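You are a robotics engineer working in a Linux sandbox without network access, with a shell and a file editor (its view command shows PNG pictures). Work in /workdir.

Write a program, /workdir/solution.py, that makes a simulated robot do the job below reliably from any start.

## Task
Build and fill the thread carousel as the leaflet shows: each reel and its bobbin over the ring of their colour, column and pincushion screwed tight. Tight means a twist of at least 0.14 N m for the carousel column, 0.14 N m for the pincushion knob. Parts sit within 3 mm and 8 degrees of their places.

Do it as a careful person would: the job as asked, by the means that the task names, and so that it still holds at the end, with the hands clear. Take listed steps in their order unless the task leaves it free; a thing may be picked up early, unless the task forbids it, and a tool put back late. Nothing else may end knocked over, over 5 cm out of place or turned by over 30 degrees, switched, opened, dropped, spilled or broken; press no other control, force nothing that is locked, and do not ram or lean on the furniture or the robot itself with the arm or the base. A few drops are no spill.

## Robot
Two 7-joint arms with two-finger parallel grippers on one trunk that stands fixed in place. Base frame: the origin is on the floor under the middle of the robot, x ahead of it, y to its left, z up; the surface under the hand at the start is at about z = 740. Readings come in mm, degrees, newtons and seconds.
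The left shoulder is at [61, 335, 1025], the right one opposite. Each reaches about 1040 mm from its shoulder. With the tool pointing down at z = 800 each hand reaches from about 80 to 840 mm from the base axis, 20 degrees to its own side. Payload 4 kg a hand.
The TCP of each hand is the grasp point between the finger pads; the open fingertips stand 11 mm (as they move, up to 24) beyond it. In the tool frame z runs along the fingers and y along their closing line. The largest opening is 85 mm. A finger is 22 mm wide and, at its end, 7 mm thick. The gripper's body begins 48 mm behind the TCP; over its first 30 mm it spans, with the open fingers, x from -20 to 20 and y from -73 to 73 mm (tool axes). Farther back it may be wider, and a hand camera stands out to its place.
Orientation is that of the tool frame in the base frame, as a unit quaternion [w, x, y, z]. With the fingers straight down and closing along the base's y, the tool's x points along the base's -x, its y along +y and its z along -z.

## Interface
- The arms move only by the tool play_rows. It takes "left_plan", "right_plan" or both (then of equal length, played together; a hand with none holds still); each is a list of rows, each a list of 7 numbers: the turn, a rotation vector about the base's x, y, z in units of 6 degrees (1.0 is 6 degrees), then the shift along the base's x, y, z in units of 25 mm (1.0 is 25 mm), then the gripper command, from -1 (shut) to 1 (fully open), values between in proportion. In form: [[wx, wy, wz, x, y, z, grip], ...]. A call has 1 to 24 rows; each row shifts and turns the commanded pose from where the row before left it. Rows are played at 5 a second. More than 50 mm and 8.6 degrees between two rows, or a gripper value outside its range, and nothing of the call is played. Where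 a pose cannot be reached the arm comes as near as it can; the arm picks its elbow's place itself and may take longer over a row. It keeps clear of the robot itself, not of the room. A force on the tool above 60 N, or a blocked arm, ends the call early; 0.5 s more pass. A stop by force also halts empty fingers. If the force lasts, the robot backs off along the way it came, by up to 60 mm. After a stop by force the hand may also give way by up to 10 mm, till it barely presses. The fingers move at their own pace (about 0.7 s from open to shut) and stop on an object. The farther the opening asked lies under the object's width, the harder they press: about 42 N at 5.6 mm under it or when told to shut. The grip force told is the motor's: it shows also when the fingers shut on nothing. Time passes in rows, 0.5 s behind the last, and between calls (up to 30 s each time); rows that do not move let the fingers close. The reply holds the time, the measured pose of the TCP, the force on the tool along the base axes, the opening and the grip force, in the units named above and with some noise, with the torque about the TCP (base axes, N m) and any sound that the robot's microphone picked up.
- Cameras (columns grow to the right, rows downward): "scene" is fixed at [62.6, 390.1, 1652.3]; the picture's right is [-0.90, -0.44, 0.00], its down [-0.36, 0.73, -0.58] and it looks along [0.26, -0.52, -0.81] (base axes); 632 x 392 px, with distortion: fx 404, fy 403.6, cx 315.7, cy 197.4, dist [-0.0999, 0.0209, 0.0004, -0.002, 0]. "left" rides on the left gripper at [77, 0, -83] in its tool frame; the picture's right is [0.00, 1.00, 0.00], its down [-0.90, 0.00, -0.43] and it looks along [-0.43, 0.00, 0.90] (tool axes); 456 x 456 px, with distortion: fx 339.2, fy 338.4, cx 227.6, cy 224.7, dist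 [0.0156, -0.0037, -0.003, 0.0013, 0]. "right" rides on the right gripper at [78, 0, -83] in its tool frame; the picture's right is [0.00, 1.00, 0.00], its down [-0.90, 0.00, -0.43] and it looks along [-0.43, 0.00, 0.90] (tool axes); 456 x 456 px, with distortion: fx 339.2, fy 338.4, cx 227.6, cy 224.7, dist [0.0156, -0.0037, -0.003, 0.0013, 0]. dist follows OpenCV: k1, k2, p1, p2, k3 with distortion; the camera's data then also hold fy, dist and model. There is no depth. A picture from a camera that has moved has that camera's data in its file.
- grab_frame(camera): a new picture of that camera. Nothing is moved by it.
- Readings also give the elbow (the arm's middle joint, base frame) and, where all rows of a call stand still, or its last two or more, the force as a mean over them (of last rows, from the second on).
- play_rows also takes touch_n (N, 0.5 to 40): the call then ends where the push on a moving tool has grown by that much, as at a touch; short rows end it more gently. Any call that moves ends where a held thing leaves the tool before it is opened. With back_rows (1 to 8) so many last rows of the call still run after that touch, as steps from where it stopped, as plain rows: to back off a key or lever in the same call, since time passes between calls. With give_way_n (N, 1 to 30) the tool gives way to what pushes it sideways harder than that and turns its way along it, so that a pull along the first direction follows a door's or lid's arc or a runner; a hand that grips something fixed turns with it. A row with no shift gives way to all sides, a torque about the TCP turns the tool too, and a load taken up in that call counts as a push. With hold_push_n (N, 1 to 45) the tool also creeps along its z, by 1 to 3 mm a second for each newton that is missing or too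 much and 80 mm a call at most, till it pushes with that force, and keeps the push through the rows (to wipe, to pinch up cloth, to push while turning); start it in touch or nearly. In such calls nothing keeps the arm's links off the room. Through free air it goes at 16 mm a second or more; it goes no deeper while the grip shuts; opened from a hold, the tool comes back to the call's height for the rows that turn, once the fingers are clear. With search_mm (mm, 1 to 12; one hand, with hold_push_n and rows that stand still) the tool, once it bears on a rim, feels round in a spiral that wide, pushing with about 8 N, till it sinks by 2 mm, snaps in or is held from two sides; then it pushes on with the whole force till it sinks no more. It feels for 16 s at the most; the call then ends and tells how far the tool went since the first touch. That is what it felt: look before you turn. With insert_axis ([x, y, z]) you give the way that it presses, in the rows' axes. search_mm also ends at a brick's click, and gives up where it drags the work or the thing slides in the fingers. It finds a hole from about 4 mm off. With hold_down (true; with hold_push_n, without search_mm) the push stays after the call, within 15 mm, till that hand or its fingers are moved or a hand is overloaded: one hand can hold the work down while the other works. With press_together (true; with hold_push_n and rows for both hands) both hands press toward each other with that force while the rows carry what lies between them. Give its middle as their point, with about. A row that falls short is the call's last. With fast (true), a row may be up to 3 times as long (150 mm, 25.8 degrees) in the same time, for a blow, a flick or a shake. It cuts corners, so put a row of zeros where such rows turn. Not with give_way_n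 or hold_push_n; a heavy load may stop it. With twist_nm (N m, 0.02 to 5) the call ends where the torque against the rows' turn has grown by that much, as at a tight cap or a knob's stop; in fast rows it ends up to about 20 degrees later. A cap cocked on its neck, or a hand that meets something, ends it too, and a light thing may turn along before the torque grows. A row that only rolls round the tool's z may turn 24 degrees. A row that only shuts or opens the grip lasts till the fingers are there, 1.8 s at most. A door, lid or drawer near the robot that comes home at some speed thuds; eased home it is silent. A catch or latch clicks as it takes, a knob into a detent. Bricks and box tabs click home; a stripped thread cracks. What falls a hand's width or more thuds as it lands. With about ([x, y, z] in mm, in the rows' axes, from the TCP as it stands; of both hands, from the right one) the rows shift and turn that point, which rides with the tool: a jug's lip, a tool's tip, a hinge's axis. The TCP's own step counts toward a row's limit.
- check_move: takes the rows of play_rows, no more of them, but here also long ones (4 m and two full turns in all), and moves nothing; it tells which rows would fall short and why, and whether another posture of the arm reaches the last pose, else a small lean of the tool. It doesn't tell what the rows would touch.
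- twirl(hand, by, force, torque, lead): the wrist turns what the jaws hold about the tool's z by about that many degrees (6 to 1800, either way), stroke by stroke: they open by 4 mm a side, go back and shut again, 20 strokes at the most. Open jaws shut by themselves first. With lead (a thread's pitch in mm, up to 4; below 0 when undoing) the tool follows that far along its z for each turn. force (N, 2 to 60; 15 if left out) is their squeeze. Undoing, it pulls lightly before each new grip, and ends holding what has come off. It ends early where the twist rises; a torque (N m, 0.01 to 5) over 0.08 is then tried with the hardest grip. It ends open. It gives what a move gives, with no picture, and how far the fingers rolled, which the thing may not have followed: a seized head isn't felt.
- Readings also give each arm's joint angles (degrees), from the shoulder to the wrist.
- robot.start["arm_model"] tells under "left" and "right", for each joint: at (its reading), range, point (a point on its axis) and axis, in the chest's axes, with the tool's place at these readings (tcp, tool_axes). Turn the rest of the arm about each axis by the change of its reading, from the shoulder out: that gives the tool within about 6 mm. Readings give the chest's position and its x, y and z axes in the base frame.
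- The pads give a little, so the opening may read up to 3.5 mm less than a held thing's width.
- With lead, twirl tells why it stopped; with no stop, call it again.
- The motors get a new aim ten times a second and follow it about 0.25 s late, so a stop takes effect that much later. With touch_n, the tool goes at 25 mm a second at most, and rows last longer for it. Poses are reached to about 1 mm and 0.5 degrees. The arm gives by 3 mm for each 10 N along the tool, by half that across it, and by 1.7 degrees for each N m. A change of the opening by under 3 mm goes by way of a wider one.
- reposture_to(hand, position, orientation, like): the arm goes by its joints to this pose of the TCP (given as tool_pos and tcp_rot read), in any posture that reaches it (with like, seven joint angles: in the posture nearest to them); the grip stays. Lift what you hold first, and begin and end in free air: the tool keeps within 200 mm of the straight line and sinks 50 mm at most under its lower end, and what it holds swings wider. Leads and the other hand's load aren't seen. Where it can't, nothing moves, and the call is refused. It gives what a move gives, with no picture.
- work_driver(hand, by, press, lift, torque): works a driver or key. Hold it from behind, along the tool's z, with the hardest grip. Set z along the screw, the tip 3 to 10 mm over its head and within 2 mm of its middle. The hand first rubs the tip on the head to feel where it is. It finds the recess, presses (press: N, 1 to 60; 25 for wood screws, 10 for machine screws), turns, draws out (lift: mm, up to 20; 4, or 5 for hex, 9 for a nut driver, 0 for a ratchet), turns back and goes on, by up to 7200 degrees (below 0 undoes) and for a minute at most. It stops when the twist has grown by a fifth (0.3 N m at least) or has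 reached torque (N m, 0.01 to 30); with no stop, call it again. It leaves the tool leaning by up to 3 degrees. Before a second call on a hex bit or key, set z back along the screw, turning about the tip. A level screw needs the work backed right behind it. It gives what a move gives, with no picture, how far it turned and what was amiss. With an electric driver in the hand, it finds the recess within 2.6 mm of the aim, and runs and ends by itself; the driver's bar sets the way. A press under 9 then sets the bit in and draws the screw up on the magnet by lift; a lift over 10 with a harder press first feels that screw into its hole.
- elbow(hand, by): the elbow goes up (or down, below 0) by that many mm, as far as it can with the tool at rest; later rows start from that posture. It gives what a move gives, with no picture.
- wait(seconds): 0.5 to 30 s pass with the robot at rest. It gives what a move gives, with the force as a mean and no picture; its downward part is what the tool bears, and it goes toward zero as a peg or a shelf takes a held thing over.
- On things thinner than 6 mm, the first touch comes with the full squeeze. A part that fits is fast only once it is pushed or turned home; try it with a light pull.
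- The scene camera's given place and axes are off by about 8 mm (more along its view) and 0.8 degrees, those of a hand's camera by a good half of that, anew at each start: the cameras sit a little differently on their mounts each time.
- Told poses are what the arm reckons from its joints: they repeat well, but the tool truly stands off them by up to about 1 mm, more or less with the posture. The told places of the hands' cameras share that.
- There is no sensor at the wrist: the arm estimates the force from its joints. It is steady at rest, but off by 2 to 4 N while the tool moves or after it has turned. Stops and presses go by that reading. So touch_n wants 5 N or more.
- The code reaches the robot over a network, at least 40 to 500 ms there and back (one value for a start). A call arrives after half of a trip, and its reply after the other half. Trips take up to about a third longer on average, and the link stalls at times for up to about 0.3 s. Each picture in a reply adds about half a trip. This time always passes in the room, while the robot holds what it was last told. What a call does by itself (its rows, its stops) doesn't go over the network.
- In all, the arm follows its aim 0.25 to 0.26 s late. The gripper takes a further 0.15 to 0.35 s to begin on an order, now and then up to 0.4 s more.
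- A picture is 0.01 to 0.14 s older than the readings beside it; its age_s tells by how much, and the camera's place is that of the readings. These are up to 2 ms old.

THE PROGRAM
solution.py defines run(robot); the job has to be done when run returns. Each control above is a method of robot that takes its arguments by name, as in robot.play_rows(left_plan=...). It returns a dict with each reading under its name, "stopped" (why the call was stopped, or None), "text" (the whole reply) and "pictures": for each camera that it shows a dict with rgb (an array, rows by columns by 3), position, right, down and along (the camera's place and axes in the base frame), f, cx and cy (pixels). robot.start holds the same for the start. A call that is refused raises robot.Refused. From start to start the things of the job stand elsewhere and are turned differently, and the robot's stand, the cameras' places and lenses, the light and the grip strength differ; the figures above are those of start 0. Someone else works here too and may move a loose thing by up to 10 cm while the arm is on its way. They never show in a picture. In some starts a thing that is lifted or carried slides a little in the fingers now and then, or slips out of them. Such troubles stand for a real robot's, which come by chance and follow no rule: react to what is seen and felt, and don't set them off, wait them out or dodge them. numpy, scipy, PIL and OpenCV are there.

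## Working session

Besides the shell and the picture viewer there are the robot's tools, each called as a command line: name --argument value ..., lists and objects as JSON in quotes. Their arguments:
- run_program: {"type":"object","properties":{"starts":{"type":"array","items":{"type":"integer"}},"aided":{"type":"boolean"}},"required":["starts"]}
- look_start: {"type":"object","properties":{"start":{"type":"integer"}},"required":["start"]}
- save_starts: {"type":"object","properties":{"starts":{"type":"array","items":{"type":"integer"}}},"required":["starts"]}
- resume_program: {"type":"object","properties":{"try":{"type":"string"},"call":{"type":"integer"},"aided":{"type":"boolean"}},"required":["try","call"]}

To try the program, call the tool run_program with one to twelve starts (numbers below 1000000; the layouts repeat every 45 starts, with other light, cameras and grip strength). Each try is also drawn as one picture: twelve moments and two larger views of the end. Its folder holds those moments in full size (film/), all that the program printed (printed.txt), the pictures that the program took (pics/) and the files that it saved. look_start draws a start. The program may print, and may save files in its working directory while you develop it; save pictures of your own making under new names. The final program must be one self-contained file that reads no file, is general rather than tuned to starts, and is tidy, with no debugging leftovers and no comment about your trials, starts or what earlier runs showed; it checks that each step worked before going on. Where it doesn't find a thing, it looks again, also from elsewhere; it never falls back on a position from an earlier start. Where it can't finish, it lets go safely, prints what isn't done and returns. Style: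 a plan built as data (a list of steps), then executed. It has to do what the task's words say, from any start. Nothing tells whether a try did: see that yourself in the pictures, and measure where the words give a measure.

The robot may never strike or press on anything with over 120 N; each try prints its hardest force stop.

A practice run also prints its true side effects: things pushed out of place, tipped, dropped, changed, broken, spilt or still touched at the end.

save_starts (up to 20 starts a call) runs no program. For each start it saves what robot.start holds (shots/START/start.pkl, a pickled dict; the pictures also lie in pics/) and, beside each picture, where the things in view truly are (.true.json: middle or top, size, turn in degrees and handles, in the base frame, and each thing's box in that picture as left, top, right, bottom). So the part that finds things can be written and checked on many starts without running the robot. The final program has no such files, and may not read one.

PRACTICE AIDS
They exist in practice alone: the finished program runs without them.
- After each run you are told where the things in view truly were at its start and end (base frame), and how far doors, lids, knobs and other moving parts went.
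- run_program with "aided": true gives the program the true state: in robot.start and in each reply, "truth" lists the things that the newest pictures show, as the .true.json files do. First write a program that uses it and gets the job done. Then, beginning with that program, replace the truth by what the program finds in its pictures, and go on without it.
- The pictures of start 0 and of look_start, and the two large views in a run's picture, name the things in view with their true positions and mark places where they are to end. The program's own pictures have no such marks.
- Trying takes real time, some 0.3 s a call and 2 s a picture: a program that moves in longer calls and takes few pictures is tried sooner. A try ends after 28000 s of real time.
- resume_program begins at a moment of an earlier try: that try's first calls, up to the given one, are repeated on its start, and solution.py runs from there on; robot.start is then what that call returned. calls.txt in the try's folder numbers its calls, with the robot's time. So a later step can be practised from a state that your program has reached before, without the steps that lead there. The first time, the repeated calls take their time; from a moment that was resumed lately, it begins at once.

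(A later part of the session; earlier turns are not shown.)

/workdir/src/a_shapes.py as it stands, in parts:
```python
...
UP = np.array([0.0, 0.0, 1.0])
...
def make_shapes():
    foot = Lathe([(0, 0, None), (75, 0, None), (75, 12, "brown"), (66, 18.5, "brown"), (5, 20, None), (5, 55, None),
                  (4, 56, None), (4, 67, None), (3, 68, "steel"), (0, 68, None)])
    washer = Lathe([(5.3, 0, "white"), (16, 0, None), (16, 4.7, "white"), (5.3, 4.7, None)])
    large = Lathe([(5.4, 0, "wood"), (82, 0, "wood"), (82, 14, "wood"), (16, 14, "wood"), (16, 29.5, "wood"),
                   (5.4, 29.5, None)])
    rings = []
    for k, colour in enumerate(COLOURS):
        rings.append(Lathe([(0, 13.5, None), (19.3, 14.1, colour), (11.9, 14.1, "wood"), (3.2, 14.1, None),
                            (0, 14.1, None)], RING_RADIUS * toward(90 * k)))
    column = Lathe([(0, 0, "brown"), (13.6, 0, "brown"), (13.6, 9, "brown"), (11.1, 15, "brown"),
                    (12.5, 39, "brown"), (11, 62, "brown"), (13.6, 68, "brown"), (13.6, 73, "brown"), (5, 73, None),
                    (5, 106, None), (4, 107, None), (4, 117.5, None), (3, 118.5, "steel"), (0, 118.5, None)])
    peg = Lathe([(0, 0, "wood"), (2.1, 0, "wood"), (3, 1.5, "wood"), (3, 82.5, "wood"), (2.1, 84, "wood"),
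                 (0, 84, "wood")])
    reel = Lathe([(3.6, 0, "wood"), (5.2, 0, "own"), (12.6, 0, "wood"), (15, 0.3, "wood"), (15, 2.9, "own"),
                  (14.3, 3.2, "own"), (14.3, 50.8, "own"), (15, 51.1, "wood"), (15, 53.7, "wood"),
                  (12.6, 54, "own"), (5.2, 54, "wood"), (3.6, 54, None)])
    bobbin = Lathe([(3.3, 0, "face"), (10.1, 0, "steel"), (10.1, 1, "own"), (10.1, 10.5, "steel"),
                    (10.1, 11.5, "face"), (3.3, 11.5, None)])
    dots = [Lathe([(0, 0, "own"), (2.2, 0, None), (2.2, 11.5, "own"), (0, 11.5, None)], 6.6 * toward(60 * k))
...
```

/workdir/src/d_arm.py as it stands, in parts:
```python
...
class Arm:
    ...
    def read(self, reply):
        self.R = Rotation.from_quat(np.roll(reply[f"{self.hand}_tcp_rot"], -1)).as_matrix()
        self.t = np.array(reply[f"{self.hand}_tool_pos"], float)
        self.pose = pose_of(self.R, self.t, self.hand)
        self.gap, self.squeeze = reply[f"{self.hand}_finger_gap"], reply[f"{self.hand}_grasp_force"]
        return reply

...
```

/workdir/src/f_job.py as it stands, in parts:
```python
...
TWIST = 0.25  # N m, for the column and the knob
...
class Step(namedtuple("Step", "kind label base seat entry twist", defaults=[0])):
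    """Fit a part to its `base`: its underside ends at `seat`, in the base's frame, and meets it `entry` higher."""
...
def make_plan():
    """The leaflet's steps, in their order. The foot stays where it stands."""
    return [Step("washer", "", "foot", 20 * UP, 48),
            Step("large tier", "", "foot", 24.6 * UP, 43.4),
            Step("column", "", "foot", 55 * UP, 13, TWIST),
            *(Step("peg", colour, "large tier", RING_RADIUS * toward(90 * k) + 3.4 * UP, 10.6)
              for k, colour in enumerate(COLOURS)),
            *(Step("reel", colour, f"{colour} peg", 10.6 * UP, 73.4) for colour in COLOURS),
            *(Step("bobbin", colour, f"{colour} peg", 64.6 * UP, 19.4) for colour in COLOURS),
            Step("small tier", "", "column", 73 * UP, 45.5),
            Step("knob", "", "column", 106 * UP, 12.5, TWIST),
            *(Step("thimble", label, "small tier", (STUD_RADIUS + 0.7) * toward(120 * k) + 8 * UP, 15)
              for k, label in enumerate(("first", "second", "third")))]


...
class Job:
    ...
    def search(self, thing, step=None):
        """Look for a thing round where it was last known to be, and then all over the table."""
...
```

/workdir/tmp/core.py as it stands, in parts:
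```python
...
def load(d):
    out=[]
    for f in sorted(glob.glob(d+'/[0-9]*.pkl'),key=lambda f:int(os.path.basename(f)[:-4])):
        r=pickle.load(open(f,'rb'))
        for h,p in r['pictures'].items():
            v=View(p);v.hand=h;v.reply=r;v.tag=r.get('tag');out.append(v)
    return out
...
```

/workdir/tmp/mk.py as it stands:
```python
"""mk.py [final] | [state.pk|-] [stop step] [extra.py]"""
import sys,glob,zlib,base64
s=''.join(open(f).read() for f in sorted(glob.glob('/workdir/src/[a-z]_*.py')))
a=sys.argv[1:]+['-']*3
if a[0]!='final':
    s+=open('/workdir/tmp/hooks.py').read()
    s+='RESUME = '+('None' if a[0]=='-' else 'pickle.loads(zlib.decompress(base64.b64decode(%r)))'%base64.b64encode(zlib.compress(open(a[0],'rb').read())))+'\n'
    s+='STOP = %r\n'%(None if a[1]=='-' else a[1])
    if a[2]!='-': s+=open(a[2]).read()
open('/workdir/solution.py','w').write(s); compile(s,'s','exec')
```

View /workdir/runs/016_start0/film.png

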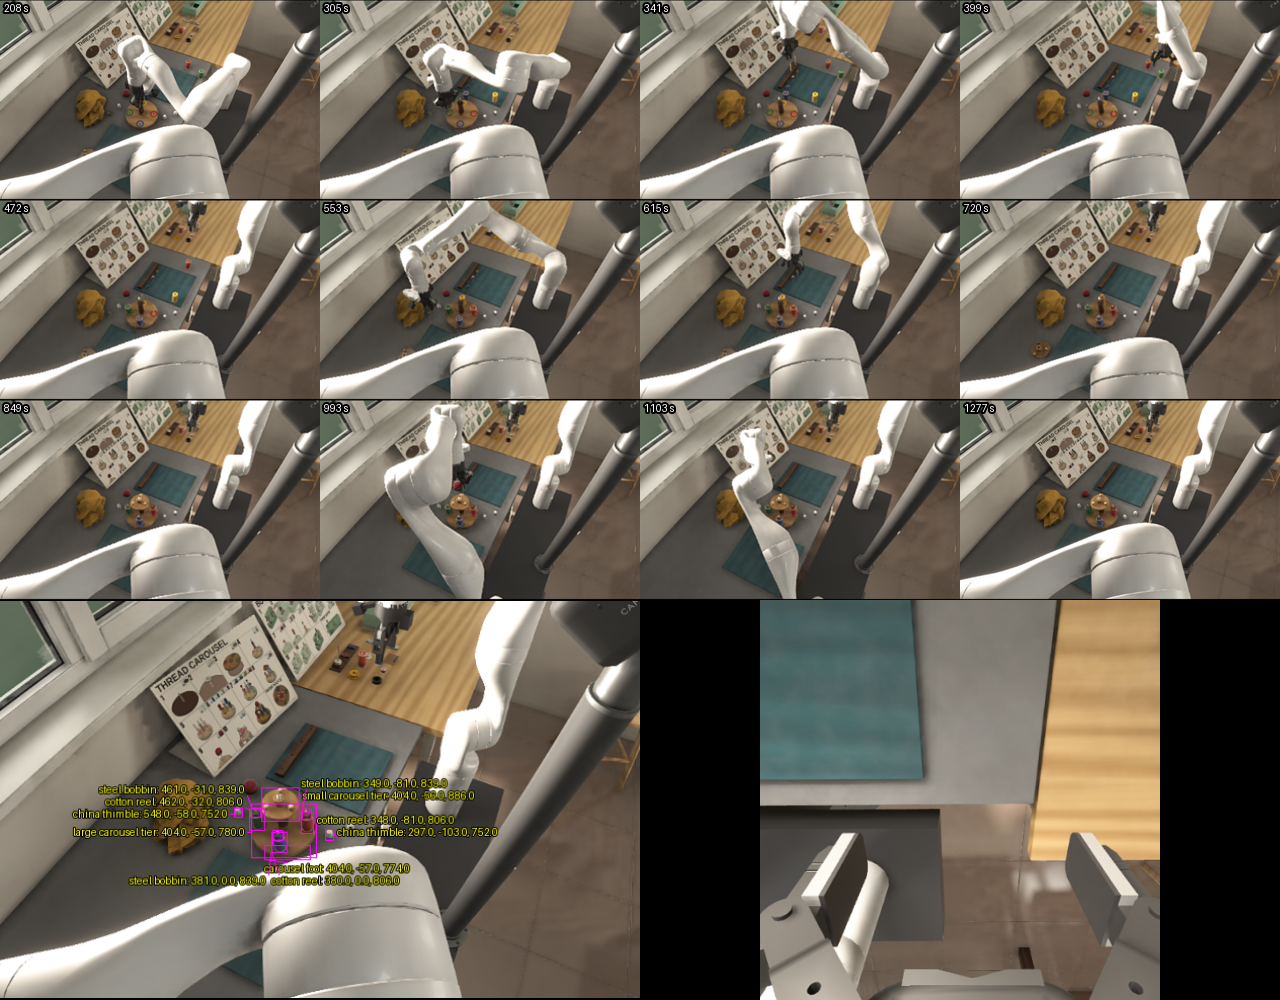

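```bash
cd /workdir && grep -n '' runs/016_start0/log.txt | sed -n 26,150p | cut -c1-260
```

```text
26:    #2 674s repos r  n0 [330.0, -502.7, 1040.5] F [1.1, -0.3, -0.3] Tz 0.01 g 28.1 0.1  
27:    #4 678s play_ l  n14 [398.6, -62.8, 975.5] F [-2.3, 1.8, 0.8] Tz -0.13 g 37.7 0.0  
28:    #5 680s play_ l  n1 [398.6, -63.0, 975.6] F [-2.8, 1.4, 0.5] Tz -0.17 g 85.3 0.0  
29:    #8 682s play_ l  n9 [395.1, -55.3, 974.6] F [-2.0, 1.2, 1.5] Tz -0.01 g 85.3 0.2  
30:  follow_carousel ((v6, v9), small tier) -> True <column [405.6 -56.1 795.3] tilt 0.4 s 0.72>[-0.4  0.1] spin 23.4 cpu 0.1
31:    #11 685s play_ l  n9 [526.8, 251.0, 857.2] F [-2.6, 0.0, 1.2] Tz -0.08 g 85.3 0.0  
32:  update (<small tier [520.2 256.3 748.2] tilt 11.8 s 1.06>, small tier, (v12), 14) -> None  cpu 1.1
33:  choose (<small tier [520.2 256.3 748.2] tilt 11.8 s 1.06>, small tier, left) -> ([left cost 0.9 pick [530.1 253.5 781.7  -0.1  11.8 -44.7] 0.2 place [406.4 -59.7 903.1   0.   -0.  -70.3] 0.1], True)  cpu 0.2
34:    #14 688s play_ l  n3 [528.6, 252.3, 827.3] F [-1.8, 0.2, 0.0] Tz 0.07 g 85.3 0.0  
35:  update (<small tier [520.1 256.1 748.8] tilt 12.0 s 1.08>, small tier, (v12, v15), 5) -> None  cpu 2.0
36:  choose (<small tier [520.1 256.1 748.8] tilt 12.0 s 1.08>, small tier, left) -> ([left cost 0.8 pick [530.7 254.1 782.2   0.1  12.  -30.3] 0.2 place [407.3 -59.3 903.1   0.   -0.  -55.7] 0.1], True)  cpu 0.2
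37:    #16 692s play_ l  n1 [529.3, 252.4, 827.2] F [-2.0, 1.2, 0.4] Tz -0.07 g 34.5 0.1  
38:    #17 693s play_ l  n2 [530.4, 254.0, 813.4] F [-2.3, 1.2, 1.2] Tz -0.07 g 34.5 0.1  
39:    #18 695s play_ l {'touch_n': 7} n7 [531.0, 253.8, 782.3] F [-0.9, 0.7, -1.3] Tz 0.08 g 34.5 0.2  
40:    #19 696s play_ l  n1 [530.8, 253.7, 782.2] F [-0.1, 0.8, -0.7] Tz 0.05 g 20.3 0.1  
41:  ! grip (<small tier [520.1 256.1 748.8] tilt 12.0 s 1.08>, [left cost 0.8 pick [530.7 254.1 782.2   0.1  12.  -30.3] 0.2 place [407.3 -59.3 903.1   0.   -0.  -55.7] 0.1]) Mishap('the fingers missed the small tier')
42:    #20 697s play_ l  n1 [530.8, 253.7, 782.2] F [-0.1, 0.7, -0.8] Tz 0.03 g 20.3 0.1  
43:    #21 698s play_ l  n1 [530.8, 253.7, 782.2] F [0.0, 0.6, -0.8] Tz -0.01 g 34.5 0.1  
44:    #22 700s play_ l  n5 [531.0, 254.2, 823.1] F [0.4, 0.9, -2.0] Tz -0.14 g 34.5 0.1  
45:    #23 702s play_ l  n10 [329.7, 502.7, 1039.2] F [0.0, 1.7, -0.5] Tz -0.04 g 34.5 0.1  
46:    #24 704s repos l  n0 [329.5, 502.0, 1039.6] F [0.6, 1.6, 0.9] Tz -0.04 g 34.5 0.2  
47:  recover (<small tier [520.1 256.1 748.8] tilt 12.0 s 1.08>) -> None  cpu 0.0
48:  choose (<small tier [520.1 256.1 748.8] tilt 12.0 s 1.08>, small tier) -> ([left cost 0.9 pick [523.5 255.1 783.7   0.1  12.   14.7] 0.2 place [401.1 -55.2 903.1   0.   -0.  -10.7] 0.1], True)  cpu 0.3
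49:    #26 708s play_ l  n14 [400.4, -61.0, 976.1] F [0.8, 1.0, -0.4] Tz -0.02 g 34.5 0.0  
50:    #27 711s play_ l  n1 [400.4, -61.1, 976.0] F [0.7, 0.8, -0.4] Tz -0.02 g 85.3 0.0  
51:    #30 713s play_ l  n9 [396.5, -55.7, 975.1] F [0.9, 0.9, -1.6] Tz -0.11 g 85.3 0.1  
52:  follow_carousel ((v28, v31), small tier) -> True <column [405.5 -55.5 795.3] tilt 0.5 s 0.71>[-0.5 -0.2] spin 23.3 cpu 0.1
53:    #33 716s play_ l  n9 [528.1, 250.3, 859.1] F [0.6, -0.6, 0.8] Tz -0.04 g 85.3 0.0  
54:  ! update (<small tier [520.1 256.1 748.8] tilt 12.0 s 1.08>, small tier, (v34), 14) Mishap('the small tier is not where it was')
55:    #35 720s play_ l  n9 [330.1, 502.5, 1039.0] F [1.5, 2.1, -0.5] Tz -0.05 g 85.3 0.0  
56:    #36 723s repos l  n0 [330.5, 502.4, 1039.8] F [1.5, 2.0, 0.5] Tz -0.03 g 85.3 0.1  
57:  recover (<small tier [520.1 256.1 748.8] tilt 12.0 s 1.08>) -> None  cpu 0.0
58:    #38 726s play_ l  n11 [530.0, 217.5, 915.2] F [1.4, 0.1, -1.4] Tz -0.01 g 85.3 0.1  
59:    #41 731s play_ l  n19 [543.9, 290.3, 916.0] F [-0.1, 0.3, -0.4] Tz -0.01 g 85.3 0.1  
60:  search (<small tier [578.7 237.5 740. ] tilt 0.0 s 1.08>, small tier) -> None  cpu 1.0
61:  choose (<small tier [578.7 237.5 740. ] tilt 0.0 s 1.08>, small tier) -> ([left cost 1.3 pick [575.2 235.5 774.8   0.   -0.   30. ] 0.3 place [400.9 -55.7 903.1   0.   -0.   -0.4] 0.5], True)  cpu 0.5
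62:    #44 735s play_ l  n10 [400.1, -62.6, 974.7] F [1.6, -0.3, -1.9] Tz 0.14 g 85.3 0.0  
63:    #47 738s play_ l  n9 [396.6, -55.3, 975.1] F [0.7, 0.7, 0.9] Tz -0.08 g 85.3 0.0  
64:  follow_carousel ((v45, v48), small tier) -> True <column [405.3 -55.4 795.3] tilt 0.5 s 0.70>[-0.4 -0.2] spin 23.3 cpu 0.1
65:    #50 741s play_ l  n9 [584.9, 230.9, 850.0] F [0.3, 0.8, -1.3] Tz -0.02 g 85.3 0.1  
66:  update (<small tier [578.5 237.6 740. ] tilt 0.0 s 0.99>, small tier, (v51), 14) -> None  cpu 0.2
67:  choose (<small tier [578.5 237.6 740. ] tilt 0.0 s 0.99>, small tier, left) -> ([left cost 0.7 pick [582.  235.6 774.8   0.    0.  -30. ] 0.1 place [406.8 -59.2 903.1   0.   -0.  -60.6] 0.1], True)  cpu 0.2
68:    #53 744s play_ l  n2 [582.3, 236.2, 817.7] F [0.9, 2.5, 0.5] Tz 0.08 g 85.3 0.1  
69:  update (<small tier [578.4 237.6 740. ] tilt 0.0 s 1.04>, small tier, (v51, v54), 5) -> None  cpu 0.4
70:  choose (<small tier [578.4 237.6 740. ] tilt 0.0 s 1.04>, small tier, left) -> ([left cost 0.8 pick [581.9 235.6 774.8   0.    0.  -30. ] 0.0 place [406.8 -59.2 903.1   0.   -0.  -60.5] 0.2], True)  cpu 0.2
71:    #55 746s play_ l  n1 [582.2, 236.1, 817.6] F [1.0, 2.6, 0.4] Tz 0.12 g 34.5 0.2  
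72:    #56 747s play_ l  n2 [582.1, 236.3, 803.0] F [0.5, 1.2, -0.2] Tz 0.02 g 34.5 0.0  
73:    #57 749s play_ l {'touch_n': 7} n6 [582.0, 235.7, 774.8] F [1.2, -0.9, -0.1] Tz 0.11 g 34.5 0.0  
74:    #58 750s play_ l  n1 [581.9, 235.7, 775.0] F [0.4, -0.7, 0.3] Tz 0.0 g 26.1 31.4  
75:  grip (<small tier [578.4 237.6 740. ] tilt 0.0 s 1.04>, [left cost 0.8 pick [581.9 235.6 774.8   0.    0.  -30. ] 0.0 place [406.8 -59.2 903.1   0.   -0.  -60.5] 0.2]) -> None <small tier [-3.9  0.  35. ] tilt 180.0 s 1.04> cpu 0.0
76:    #59 752s play_ l {'touch_n': 14} n5 [582.5, 234.9, 795.7] F [-0.8, 1.0, -1.6] Tz -0.04 g 26.1 31.4  
77:    #61 756s play_ l  n18 [406.8, -58.5, 963.1] F [0.4, 0.9, -2.1] Tz -0.12 g 26.1 31.3  
78:  check_load (v62) -> None <small tier [-4.  -0.1 35.3] tilt 179.5 s 0.87>[  0.4   0.1 -57.3] cpu 0.2
79:    #63 757s play_ l  n1 [406.8, -59.3, 955.7] F [-0.4, -1.3, -2.4] Tz -0.1 g 26.1 30.9  
80:    #64 758s play_ l {'touch_n': 6} n3 [405.2, -59.6, 942.6] F [-0.7, 2.1, -0.1] Tz 0.11 g 26.1 30.8  
81:    #65 761s play_ l {'touch_n': 6} n9 [406.9, -58.7, 904.3] F [1.3, 0.2, 0.0] Tz 0.04 g 26.1 31.3 stopped in row 9 (left hand): TOUCH 
82:  insert (left, small tier) -> True off [0.2 0.4 0.6] cpu 0.0
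83:    #66 762s play_ l  n1 [407.4, -58.2, 904.2] F [0.4, -0.5, -0.7] Tz -0.08 g 33.9 0.0  
84:    #67 764s play_ l  n5 [407.2, -58.5, 947.1] F [0.6, -1.9, -0.7] Tz -0.18 g 33.9 0.1  
85:  follow_carousel ((v68), small tier) -> False <column [405.8 -55.2 795.3] tilt 0.5 s 0.70>[-0.4 -0.2] spin 23.3 cpu 0.1
86:  is_seated (left, <small tier [405.2 -55.2 869.1] tilt 0.5 s 0.91>, small tier) -> True  cpu 0.3
87:== knob after call 68 at 764s
88:  choose (<knob [ 557.1 -146.6  740. ] tilt 0.0 s 0.00>, knob) -> ([right cost 0.2 pick [ 557.1 -146.6  769.5    0.    -0.    -0. ] 0.0 place [405.1 -55.7 930.8   0.   -0.    0. ] 0.1], True)  cpu 0.2
89:    #69 768s play_ l  n14 [330.1, 503.1, 1039.4] F [1.6, -0.6, 1.7] Tz -0.08 g 33.9 0.0  
90:    #70 770s repos l  n0 [330.3, 503.0, 1040.2] F [0.0, -0.3, 1.0] Tz -0.09 g 33.9 0.0  
91:    #72 773s play_ r  n12 [556.9, -146.6, 833.2] F [0.0, -0.7, -1.3] Tz 0.12 g 28.1 0.0  
92:    #73 774s play_ r  n1 [556.2, -147.2, 834.0] F [0.2, -0.8, -0.7] Tz 0.06 g 85.3 0.1  
93:  update (<knob [ 556.8 -146.7  740. ] tilt 0.0 s 1.00>, knob, (v74), 14) -> None  cpu 0.2
94:  choose (<knob [ 556.8 -146.7  740. ] tilt 0.0 s 1.00>, knob, right) -> ([right cost 0.4 pick [ 556.8 -146.7  769.5    0.    -0.    60. ] 0.1 place [405.1 -55.7 930.8   0.   -0.   75. ] 0.1], True)  cpu 0.0
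95:    #76 776s play_ r  n2 [557.4, -147.1, 821.3] F [0.0, -0.9, -1.1] Tz 0.1 g 85.3 0.1  
96:  update (<knob [ 556.6 -146.7  740. ] tilt 0.0 s 1.06>, knob, (v74, v77), 5) -> None  cpu 0.3
97:  choose (<knob [ 556.6 -146.7  740. ] tilt 0.0 s 1.06>, knob, right) -> ([right cost 0.2 pick [ 556.6 -146.7  769.5    0.    -0.    60. ] 0.1 place [405.1 -55.7 930.8   0.   -0.   60. ] 0.0], True)  cpu 0.0
98:    #78 778s play_ r  n1 [557.4, -147.0, 821.2] F [-0.1, -1.3, -1.0] Tz 0.1 g 48.1 0.0  
99:    #79 778s play_ r  n2 [556.5, -146.1, 807.8] F [0.8, 0.0, 0.4] Tz 0.17 g 48.1 0.1  
100:    #80 781s play_ r {'touch_n': 7} n8 [556.4, -147.1, 769.0] F [-0.2, 0.3, -0.4] Tz -0.19 g 48.1 0.1  
101:    #81 783s play_ r  n1 [556.4, -147.2, 769.2] F [-0.4, 0.3, -0.1] Tz -0.21 g 39.7 25.2  
102:  grip (<knob [ 556.6 -146.7  740. ] tilt 0.0 s 1.06>, [right cost 0.2 pick [ 556.6 -146.7  769.5    0.    -0.    60. ] 0.1 place [405.1 -55.7 930.8   0.   -0.   60. ] 0.0]) -> None <knob [ 0.4 -0.  29.2] tilt 179.7 s 1.06> cpu 0.0
103:    #82 784s play_ r {'touch_n': 14} n5 [556.8, -147.2, 789.1] F [-0.7, -0.3, -0.2] Tz 0.04 g 39.7 25.2  
104:    #84 788s play_ r  n16 [404.3, -56.5, 1006.2] F [0.8, 0.4, -1.3] Tz 0.03 g 39.7 24.9  
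105:    #87 791s play_ r  n8 [405.5, -55.2, 1006.0] F [-1.3, 0.6, -0.4] Tz 0.02 g 39.7 25.2  
106:  check_load (v88) -> None <knob [ 1.1  0.  29. ] tilt 178.3 s 0.97>[ -1.7   0.  -57.3] cpu 0.1
107:  follow_carousel ((v85, v88), knob) -> False <column [404.8 -56.6 795.3] tilt 0.5 s 0.70>[-0.4 -0.2] spin 23.5 cpu 0.2
108:    #89 792s play_ r  n1 [405.5, -55.2, 1006.0] F [-0.7, 0.3, 0.0] Tz 0.02 g 39.7 25.1  
109:    #91 794s play_ r  n9 [557.5, -147.2, 821.8] F [-0.9, -0.3, -0.8] Tz -0.04 g 39.7 25.4  
110:    #92 798s play_ r {'touch_n': 6} n12 [555.1, -147.3, 769.0] F [0.3, -0.8, 1.2] Tz 0.23 g 39.7 25.0 stopped in row 12 (right hand): TOUCH 
111:    #93 799s play_ r  n1 [555.1, -147.3, 768.9] F [0.2, -0.5, 0.7] Tz 0.19 g 47.6 0.1  
112:    #94 800s play_ r  n6 [555.0, -146.8, 821.6] F [0.8, -1.0, -0.5] Tz -0.06 g 47.6 0.0  
113:    #95 804s play_ r  n12 [329.8, -502.8, 1040.1] F [1.4, 0.6, 0.8] Tz -0.11 g 47.6 0.1  
114:    #96 805s repos r  n0 [329.7, -502.9, 1040.0] F [1.1, 1.2, 1.0] Tz -0.09 g 47.6 0.0  
115:  recover (<knob [ 555.7 -146.3  740. ] tilt 1.8 s 0.97>) -> None  cpu 0.1
116:    #98 808s play_ r  n11 [461.3, -78.6, 970.6] F [1.2, -0.2, 0.3] Tz 0.06 g 47.6 0.2  
117:    #99 810s play_ r  n1 [460.9, -77.8, 970.5] F [1.3, -0.6, 0.9] Tz 0.08 g 85.3 0.1  
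118:    #102 815s play_ r  n17 [394.6, 1.8, 970.8] F [-0.6, -0.7, 0.3] Tz 0.19 g 85.3 0.2  
119:  find_carousel () -> None  cpu 2.1
120:  choose (<knob [ 555.7 -146.3  740. ] tilt 1.8 s 0.97>, knob) -> ([right cost 0.6 pick [ 555.3 -147.1  769.5    1.5   -0.9   90. ] 0.3 place [404.  -56.8 930.8   0.   -0.   90. ] 0.2], True)  cpu 0.0
121:    #105 820s play_ r  n15 [553.5, -146.4, 833.7] F [1.4, 0.4, -0.3] Tz 0.12 g 85.3 0.1  
122:  update (<knob [ 555.3 -146.9  740. ] tilt 0.0 s 0.97>, knob, (v106), 14) -> None  cpu 0.2
123:  choose (<knob [ 555.3 -146.9  740. ] tilt 0.0 s 0.97>, knob, right) -> ([right cost 0.2 pick [ 555.2 -146.9  769.5    0.    -0.    15. ] 0.0 place [404.  -56.8 930.8   0.   -0.   15. ] 0.1], True)  cpu 0.0
124:    #108 822s play_ r  n1 [555.6, -146.6, 821.9] F [0.7, -0.1, 1.8] Tz 0.08 g 85.3 0.0  
125:  update (<knob [ 555.4 -146.7  740. ] tilt 0.0 s 1.03>, knob, (v106, v109), 5) -> None  cpu 0.3
126:  choose (<knob [ 555.4 -146.7  740. ] tilt 0.0 s 1.03>, knob, right) -> ([right cost 0.2 pick [ 555.4 -146.7  769.5    0.    -0.    15. ] 0.0 place [404.  -56.8 930.8   0.   -0.   15. ] 0.0], True)  cpu 0.0
127:    #110 823s play_ r  n1 [555.5, -146.6, 822.0] F [0.4, -0.1, 1.4] Tz 0.05 g 48.4 0.1  
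128:    #111 824s play_ r  n2 [555.8, -146.1, 806.9] F [1.3, 0.3, 0.6] Tz -0.05 g 48.4 0.1  
129:    #112 826s play_ r {'touch_n': 7} n8 [555.6, -147.8, 769.9] F [0.2, -0.9, 1.0] Tz 0.07 g 48.4 0.0  
130:    #113 828s play_ r  n1 [555.7, -147.7, 769.8] F [0.4, -0.9, 0.9] Tz 0.08 g 39.7 25.8  
131:  grip (<knob [ 555.4 -146.7  740. ] tilt 0.0 s 1.03>, [right cost 0.2 pick [ 555.4 -146.7  769.5    0.    -0.    15. ] 0.0 place [404.  -56.8 930.8   0.   -0.   15. ] 0.0]) -> None <knob [-0.   0.  29.8] tilt 180.0 s 1.03> cpu 0.0
132:    #114 830s play_ r {'touch_n': 14} n5 [555.6, -148.2, 790.5] F [-0.9, 0.6, -2.7] Tz -0.18 g 39.7 25.2  
133:    #116 834s play_ r  n16 [403.7, -56.8, 1004.7] F [-1.0, 0.2, -1.4] Tz 0.1 g 39.7 25.3  
134:    #119 836s play_ r  n8 [403.7, -56.4, 1005.8] F [-0.2, 1.1, -0.3] Tz -0.09 g 39.7 25.5  
135:  check_load (v120) -> None <knob [ 0.7  0.  29.7] tilt 178.2 s 0.93>[ -1.7   0.2 -57.3] cpu 0.1
136:  follow_carousel ((v117, v120), knob) -> False <column [404.9 -56.2 795.3] tilt 0.5 s 0.70>[-0.4 -0.2] spin 23.5 cpu 0.1
137:    #121 837s play_ r  n1 [403.7, -56.3, 1005.9] F [-0.1, 0.7, -1.8] Tz -0.01 g 39.7 25.2  
138:    #123 840s play_ r  n9 [556.1, -146.6, 821.2] F [-1.2, 1.5, -0.5] Tz 0.02 g 39.7 24.5  
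139:    #124 843s play_ r {'touch_n': 6} n11 [555.1, -146.6, 769.7] F [1.3, 0.9, 0.2] Tz 0.1 g 39.7 25.1 stopped in row 11 (right hand): TOUCH 
140:    #125 844s play_ r  n1 [555.0, -146.6, 769.6] F [0.8, 0.6, 0.1] Tz 0.13 g 48.7 0.0  
141:    #126 846s play_ r  n6 [554.7, -146.9, 821.4] F [-0.3, 0.9, -2.1] Tz -0.17 g 48.7 0.0  
142:    #127 849s play_ r  n12 [331.0, -501.6, 1039.7] F [0.7, -0.5, -0.8] Tz 0.0 g 48.7 0.0  
143:    #128 852s repos r  n0 [330.0, -502.5, 1039.5] F [0.6, 0.9, -1.0] Tz -0.06 g 48.7 0.0  
144:  recover (<knob [ 555.8 -146.5  740. ] tilt 1.7 s 0.93>) -> None  cpu 0.1
145:    #130 855s play_ r  n11 [460.3, -77.4, 970.5] F [0.6, -0.4, -0.3] Tz -0.05 g 48.7 0.0  
146:    #131 856s play_ r  n1 [460.5, -78.1, 969.9] F [0.8, 0.3, -0.4] Tz -0.01 g 85.3 0.0  
147:    #134 860s play_ r  n17 [396.5, 3.5, 970.4] F [0.3, -1.8, -0.4] Tz -0.11 g 85.3 0.1  
148:  find_carousel () -> None  cpu 2.2
149:  choose (<knob [ 555.8 -146.5  740. ] tilt 1.7 s 0.93>, knob) -> ([left cost 0.5 pick [ 555.  -146.8  769.5    0.5   -1.7   -0. ] 0.2 place [404.  -57.2 930.8   0.   -0.    0. ] 0.1], True)  cpu 0.0
150:    #136 866s play_ r  n14 [329.5, -502.0, 1040.7] F [0.9, 1.0, -1.4] Tz 0.04 g 85.3 0.0  
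```

```bash
cd /workdir && python3 - <<'E'
import pickle,glob,re
for n in (9,54,68,85,88):
    d=pickle.load(open(f'runs/016_start0/{n}.pkl','rb'))
    for t in d['truth']:
        if re.search('small|column|knob|pincu|foot',t['name']): print(n,{k:v for k,v in t.items() if k!='box' and 'box' not in k})
E
python3 tmp/v.py runs/016_start0 9:110 68:150 85:120 88:120
```

```text
9 {'name': 'carousel foot', 'centre': [404.0, -57.0, 774.0], 'size': [150.0, 150.0, 68.0], 'yaw': -179.0, 'tilt': 0, 'foot_top_z': [740.0, 808.0]}
9 {'name': 'small carousel tier', 'centre': [523.0, 255.0, 765.0], 'size': [88.0, 88.0, 32.0], 'yaw': 169.0, 'tilt': 12, 'foot_top_z': [738.0, 791.0]}
54 {'name': 'carousel foot', 'centre': [404.0, -57.0, 774.0], 'size': [150.0, 150.0, 68.0], 'yaw': -179.0, 'tilt': 0, 'foot_top_z': [740.0, 808.0]}
54 {'name': 'small carousel tier', 'centre': [578.0, 236.0, 756.0], 'size': [88.0, 88.0, 32.0], 'yaw': 173.0, 'tilt': 0, 'foot_top_z': [740.0, 772.0]}
68 {'name': 'carousel foot', 'centre': [404.0, -57.0, 774.0], 'size': [150.0, 150.0, 68.0], 'yaw': -179.0, 'tilt': 0, 'foot_top_z': [740.0, 808.0]}
68 {'name': 'small carousel tier', 'centre': [404.0, -56.0, 886.0], 'size': [88.0, 88.0, 32.0], 'yaw': 144.0, 'tilt': 0, 'foot_top_z': [870.0, 902.0]}
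85 {'name': 'carousel foot', 'centre': [404.0, -57.0, 774.0], 'size': [150.0, 150.0, 68.0], 'yaw': -179.0, 'tilt': 0, 'foot_top_z': [740.0, 808.0]}
85 {'name': 'small carousel tier', 'centre': [404.0, -56.0, 886.0], 'size': [88.0, 88.0, 32.0], 'yaw': 144.0, 'tilt': 0, 'foot_top_z': [870.0, 902.0]}
88 {'name': 'carousel foot', 'centre': [404.0, -57.0, 774.0], 'size': [150.0, 150.0, 68.0], 'yaw': -179.0, 'tilt': 0, 'foot_top_z': [740.0, 808.0]}
88 {'name': 'small carousel tier', 'centre': [404.0, -56.0, 886.0], 'size': [88.0, 88.0, 32.0], 'yaw': 144.0, 'tilt': 0, 'foot_top_z': [870.0, 902.0]}
```

View /workdir/tmp/a.png

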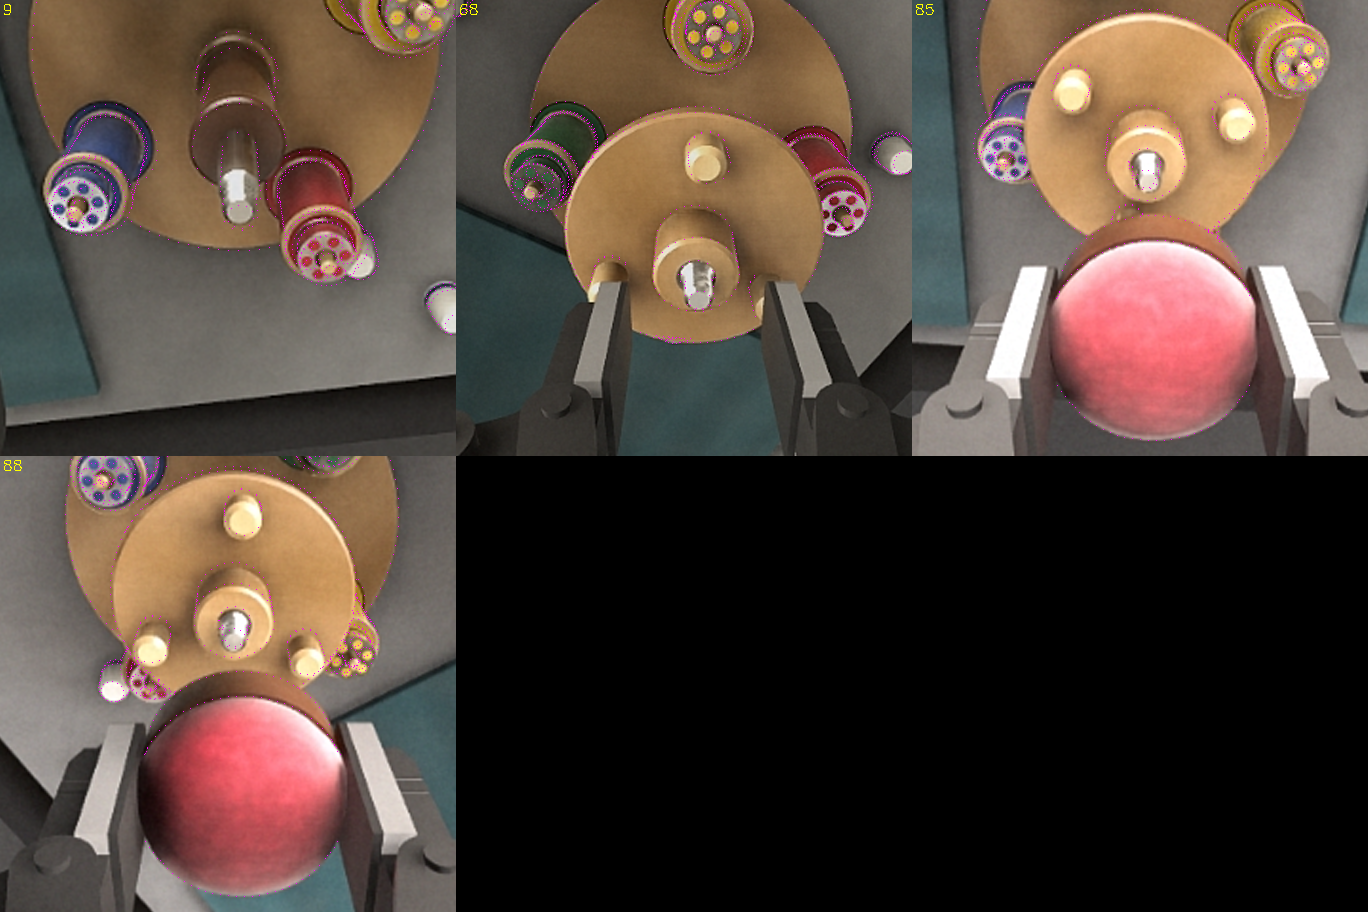

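```bash
cd /workdir && python3 - <<'E'
import pickle,glob,re,json
seen=set()
for r in ('013','014','015'):
  for f in sorted(glob.glob(f'runs/{r}_start0/*.pkl'),key=lambda f:int(re.findall(r'(\d+)\.pkl',f)[0])):
    d=pickle.load(open(f,'rb'))
    for t in d['truth']:
        if re.search('column|knob|pincu',t['name']):
            s=str({k:v for k,v in t.items() if k!='box' and 'box' not in k})
            if s not in seen: seen.add(s); print(f,s)
for f in glob.glob('shots/*/pics/*.true.json'):
    d=json.load(open(f))
    d=d if isinstance(d,list) else d.get('things',d)
    for t in d:
        if re.search('column|knob|pincu',t['name']):
            s=t['name']+str(t['size'])
            if s not in seen: seen.add(s); print(f,t)
E
ls runs/ | tr '\n' ' '; grep -E '^==|insert|is_seated|twirl' runs/013_start0/log.txt | cut -c1-220 | head -30
```

```text
runs/015_start0/14.pkl {'name': 'carousel column', 'centre': [404.0, -57.0, 855.0], 'size': [28.0, 28.0, 118.0], 'yaw': -83.0, 'tilt': 0, 'foot_top_z': [796.0, 914.0]}
runs/015_start0/14.pkl {'name': 'pincushion knob', 'centre': [557.0, -147.0, 757.0], 'size': [40.0, 40.0, 34.0], 'yaw': 90.0, 'tilt': 0, 'foot_top_z': [740.0, 774.0]}
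002_start1 005_start0 006_start45 006_start46 006_start47 006_start48 006_start49 006_start50 006_start51 006_start52 006_start53 006_start54 006_start55 006_start56 007_start0 008_start0 009_start87 009_start90 010_start141 010_start142 010_start144 010_start147 010_start149 010_start152 010_start163 010_start166 010_start169 010_start170 010_start172 010_start175 011_start0 012_start0 013_start0 014_start0 015_start0 016_start0 == washer after call 28 at 45s
  insert ([left cost 0.3 pick [245.5 -85.1 764.3   0.    0.  -75. ] 0.0 place [404.3 -57.3 783.3   0.   -0.  -75. ] 0.0], washer) -> None off [-0.2  0.5  0.6] cpu 0.2
  is_seated (left, <washer [403.4 -55.4 758.8] tilt 0.8 s 1.10>, washer) -> True  cpu 0.1
== large tier after call 50 at 80s
  insert ([right cost 0.2 pick [290.9 152.  789.3   0.   -0.   75. ] 0.0 place [403.8 -57.1 804.    0.   -0.   75. ] 0.1], large tier) -> None off [0.2 0.5 1. ] cpu 0.2
  is_seated (right, <large tier [404.2 -57.1 764.5] tilt 0.2 s 1.08>, large tier) -> True  cpu 0.1
== column after call 80 at 122s
  insert ([right cost 0.2 pick [471.9 153.8 835.7   0.   -0.   15. ] 0.0 place [403.7 -57.1 881.7   0.   -0.   15. ] 0.0], column) -> None off [0.1 0.9 6. ] cpu 0.2
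    #99 208s twirl r {'by': 1800, 'force': 20, 'torque': 0.2, 'lead': 1.25} n0 [403.2, -57.0, 886.0] F [-1.7, -2.7, -2.5] Tz 0.21 g 38.0 0.0  ['fingers rolled: 910.0', 'strokes: 6']
    #100 261s twirl r {'by': 1800, 'force': 20, 'torque': 0.2, 'lead': 1.25} n0 [403.0, -57.0, 884.4] F [-1.4, -1.4, -2.3] Tz 0.05 g 38.0 0.0 the twist at the wrist rose to the torque asked for ['fingers rolled: 502.0', 
  is_seated (right, <column [403.8 -57.7 795.3] tilt 0.6 s 0.71>, column) -> True  cpu 0.1
== green peg after call 104 at 266s
    #123 302s play_ r {'hold_push_n': 9, 'search_mm': 4, 'insert_axis': [0, 0, -1]} n3 [461.2, -33.8, 845.5] F [-1.1, -1.0, 7.8] Tz 0.02 g 5.2 39.5  ['the right tool went since the first touch: [-0.5, 0.5, -1.9]']
  insert ([right cost 0.6 pick [ 508.1 -232.7  830.     0.3   -0.1  -45. ] 0.1 place [461.7 -33.8 847.9   0.   -0.  -30. ] 0.3], green peg) -> None off [-0.2 -0.1 -2.9] cpu 0.2
  is_seated (right, <peg [455.2 -30.6 766. ] tilt 1.6 s 0.79>, green peg) -> False  cpu 0.1
```

```bash
cd /workdir && python3 - <<'E'
import re
p='src/a_shapes.py'; s=open(p).read()
s=s.replace('''(5, 20, None), (5, 55, None),
                  (4, 56, None), (4, 67, None)''','''(5, 20, None), (5, 56, None),
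                  (4, 56.5, None), (4, 67, None)''')
s=s.replace('''(12.5, 39, "brown"), (11, 62, "brown"), (13.6, 68, "brown"), (13.6, 73, "brown"), (5, 73, None),
                    (5, 106, None), (4, 107, None), (4, 117.5, None), (3, 118.5, "steel"), (0, 118.5, None)])''','''(12.5, 39, "brown"), (11, 62, "brown"), (13.6, 68, "brown"), (13.6, 73.5, "brown"),
                    (5, 73.5, None), (5, 106, None), (4, 107, None), (4, 117, None), (3, 118, "steel"), (0, 118, None)])''')
open(p,'w').write(s)
p='src/f_job.py'; s=open(p).read()
s=s.replace('Step("column", "", "foot", 55 * UP, 13, TWIST)','Step("column", "", "foot", 56 * UP, 12, TWIST)')
s=s.replace('Step("small tier", "", "column", 73 * UP, 45.5)','Step("small tier", "", "column", 73.7 * UP, 44.3)')
s=s.replace('Step("knob", "", "column", 106 * UP, 12.5, TWIST)','Step("knob", "", "small tier", 33 * UP, 11.5, TWIST)')
open(p,'w').write(s)
E
python3 tmp/mk.py runs/016_start0/state_68.pk; sed -n 465,470p runs/016_start0/calls.txt | cut -c1-200
```

```text
465 762.4 s play_rows
466 764.0 s play_rows
467 764.1 s grab_frame
468 768.2 s play_rows
469 769.5 s reposture_to
470 769.6 s check_move
```

resume_program --try "016_start0" --call 467 --aided true

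```text
start 0: the program ran to its end; ended at 1166 s after 127 calls; force stops 0; side effects: none; picture: runs/017_start0/film.png
truly, at the start (base frame, mm): carousel foot middle [404.0, -57.0, 774.0], turned -179.0 degrees; nylon bearing washer middle [245.0, -86.0, 742.0], turned 61.0 degrees; large carousel tier middle [291.0, 152.0, 764.0], turned 22.0 degrees; small carousel tier middle [523.0, 255.0, 765.0], turned 169.0 degrees; wooden reel peg middle [509.0, -233.0, 791.0], turned -90.0 degrees; cotton reel middle [327.0, -501.0, 767.0], turned -86.0 degrees; steel bobbin middle [477.0, -320.0, 755.0], turned 92.0 degrees; wooden reel peg middle [509.0, -293.0, 791.0], turned -90.0 degrees; cotton reel middle [294.0, -226.0, 776.0], turned 126.0 degrees; steel bobbin middle [474.0, -373.0, 755.0], turned -62.0 degrees; wooden reel peg middle [509.0, -353.0, 791.0], turned -90.0 degrees; cotton reel middle [228.0, -459.0, 767.0], turned 48.0 degrees; steel bobbin middle [571.0, 3.0, 746.0], turned -107.0 degrees; wooden reel peg middle [509.0, -413.0, 791.0], turned -90.0 degrees; cotton reel middle [443.0, -172.0, 767.0], turned 51.0 degrees; steel bobbin middle [470.0, -241.0, 755.0], turned -88.0 degrees
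truly, at the end (base frame, mm): carousel foot middle [404.0, -57.0, 774.0], turned -180.0 degrees; large carousel tier middle [404.0, -56.0, 780.0], turned 23.0 degrees; small carousel tier middle [404.0, -56.0, 886.0], turned 140.0 degrees; wooden reel peg middle [461.0, -32.0, 810.0], turned -72.0 degrees; cotton reel middle [348.0, -81.0, 806.0], turned 35.0 degrees; steel bobbin middle [349.0, -81.0, 839.0], turned 92.0 degrees; wooden reel peg middle [381.0, 1.0, 810.0], turned -53.0 degrees; cotton reel middle [429.0, -114.0, 806.0], turned 126.0 degrees; steel bobbin middle [429.0, -115.0, 839.0], turned -77.0 degrees; wooden reel peg middle [348.0, -81.0, 810.0], turned -88.0 degrees; cotton reel middle [462.0, -32.0, 806.0], turned 78.0 degrees; steel bobbin middle [461.0, -31.0, 839.0], turned -107.0 degrees; wooden reel peg middle [429.0, -114.0, 810.0], turned -76.0 degrees; cotton reel middle [381.0, 0.0, 806.0], turned 36.0 degrees; steel bobbin middle [382.0, 0.0, 839.0], turned -88.0 degrees; china thimble middle [426.0, -31.0, 891.0], turned 19.0 degrees
The carousel is built and filled.
```

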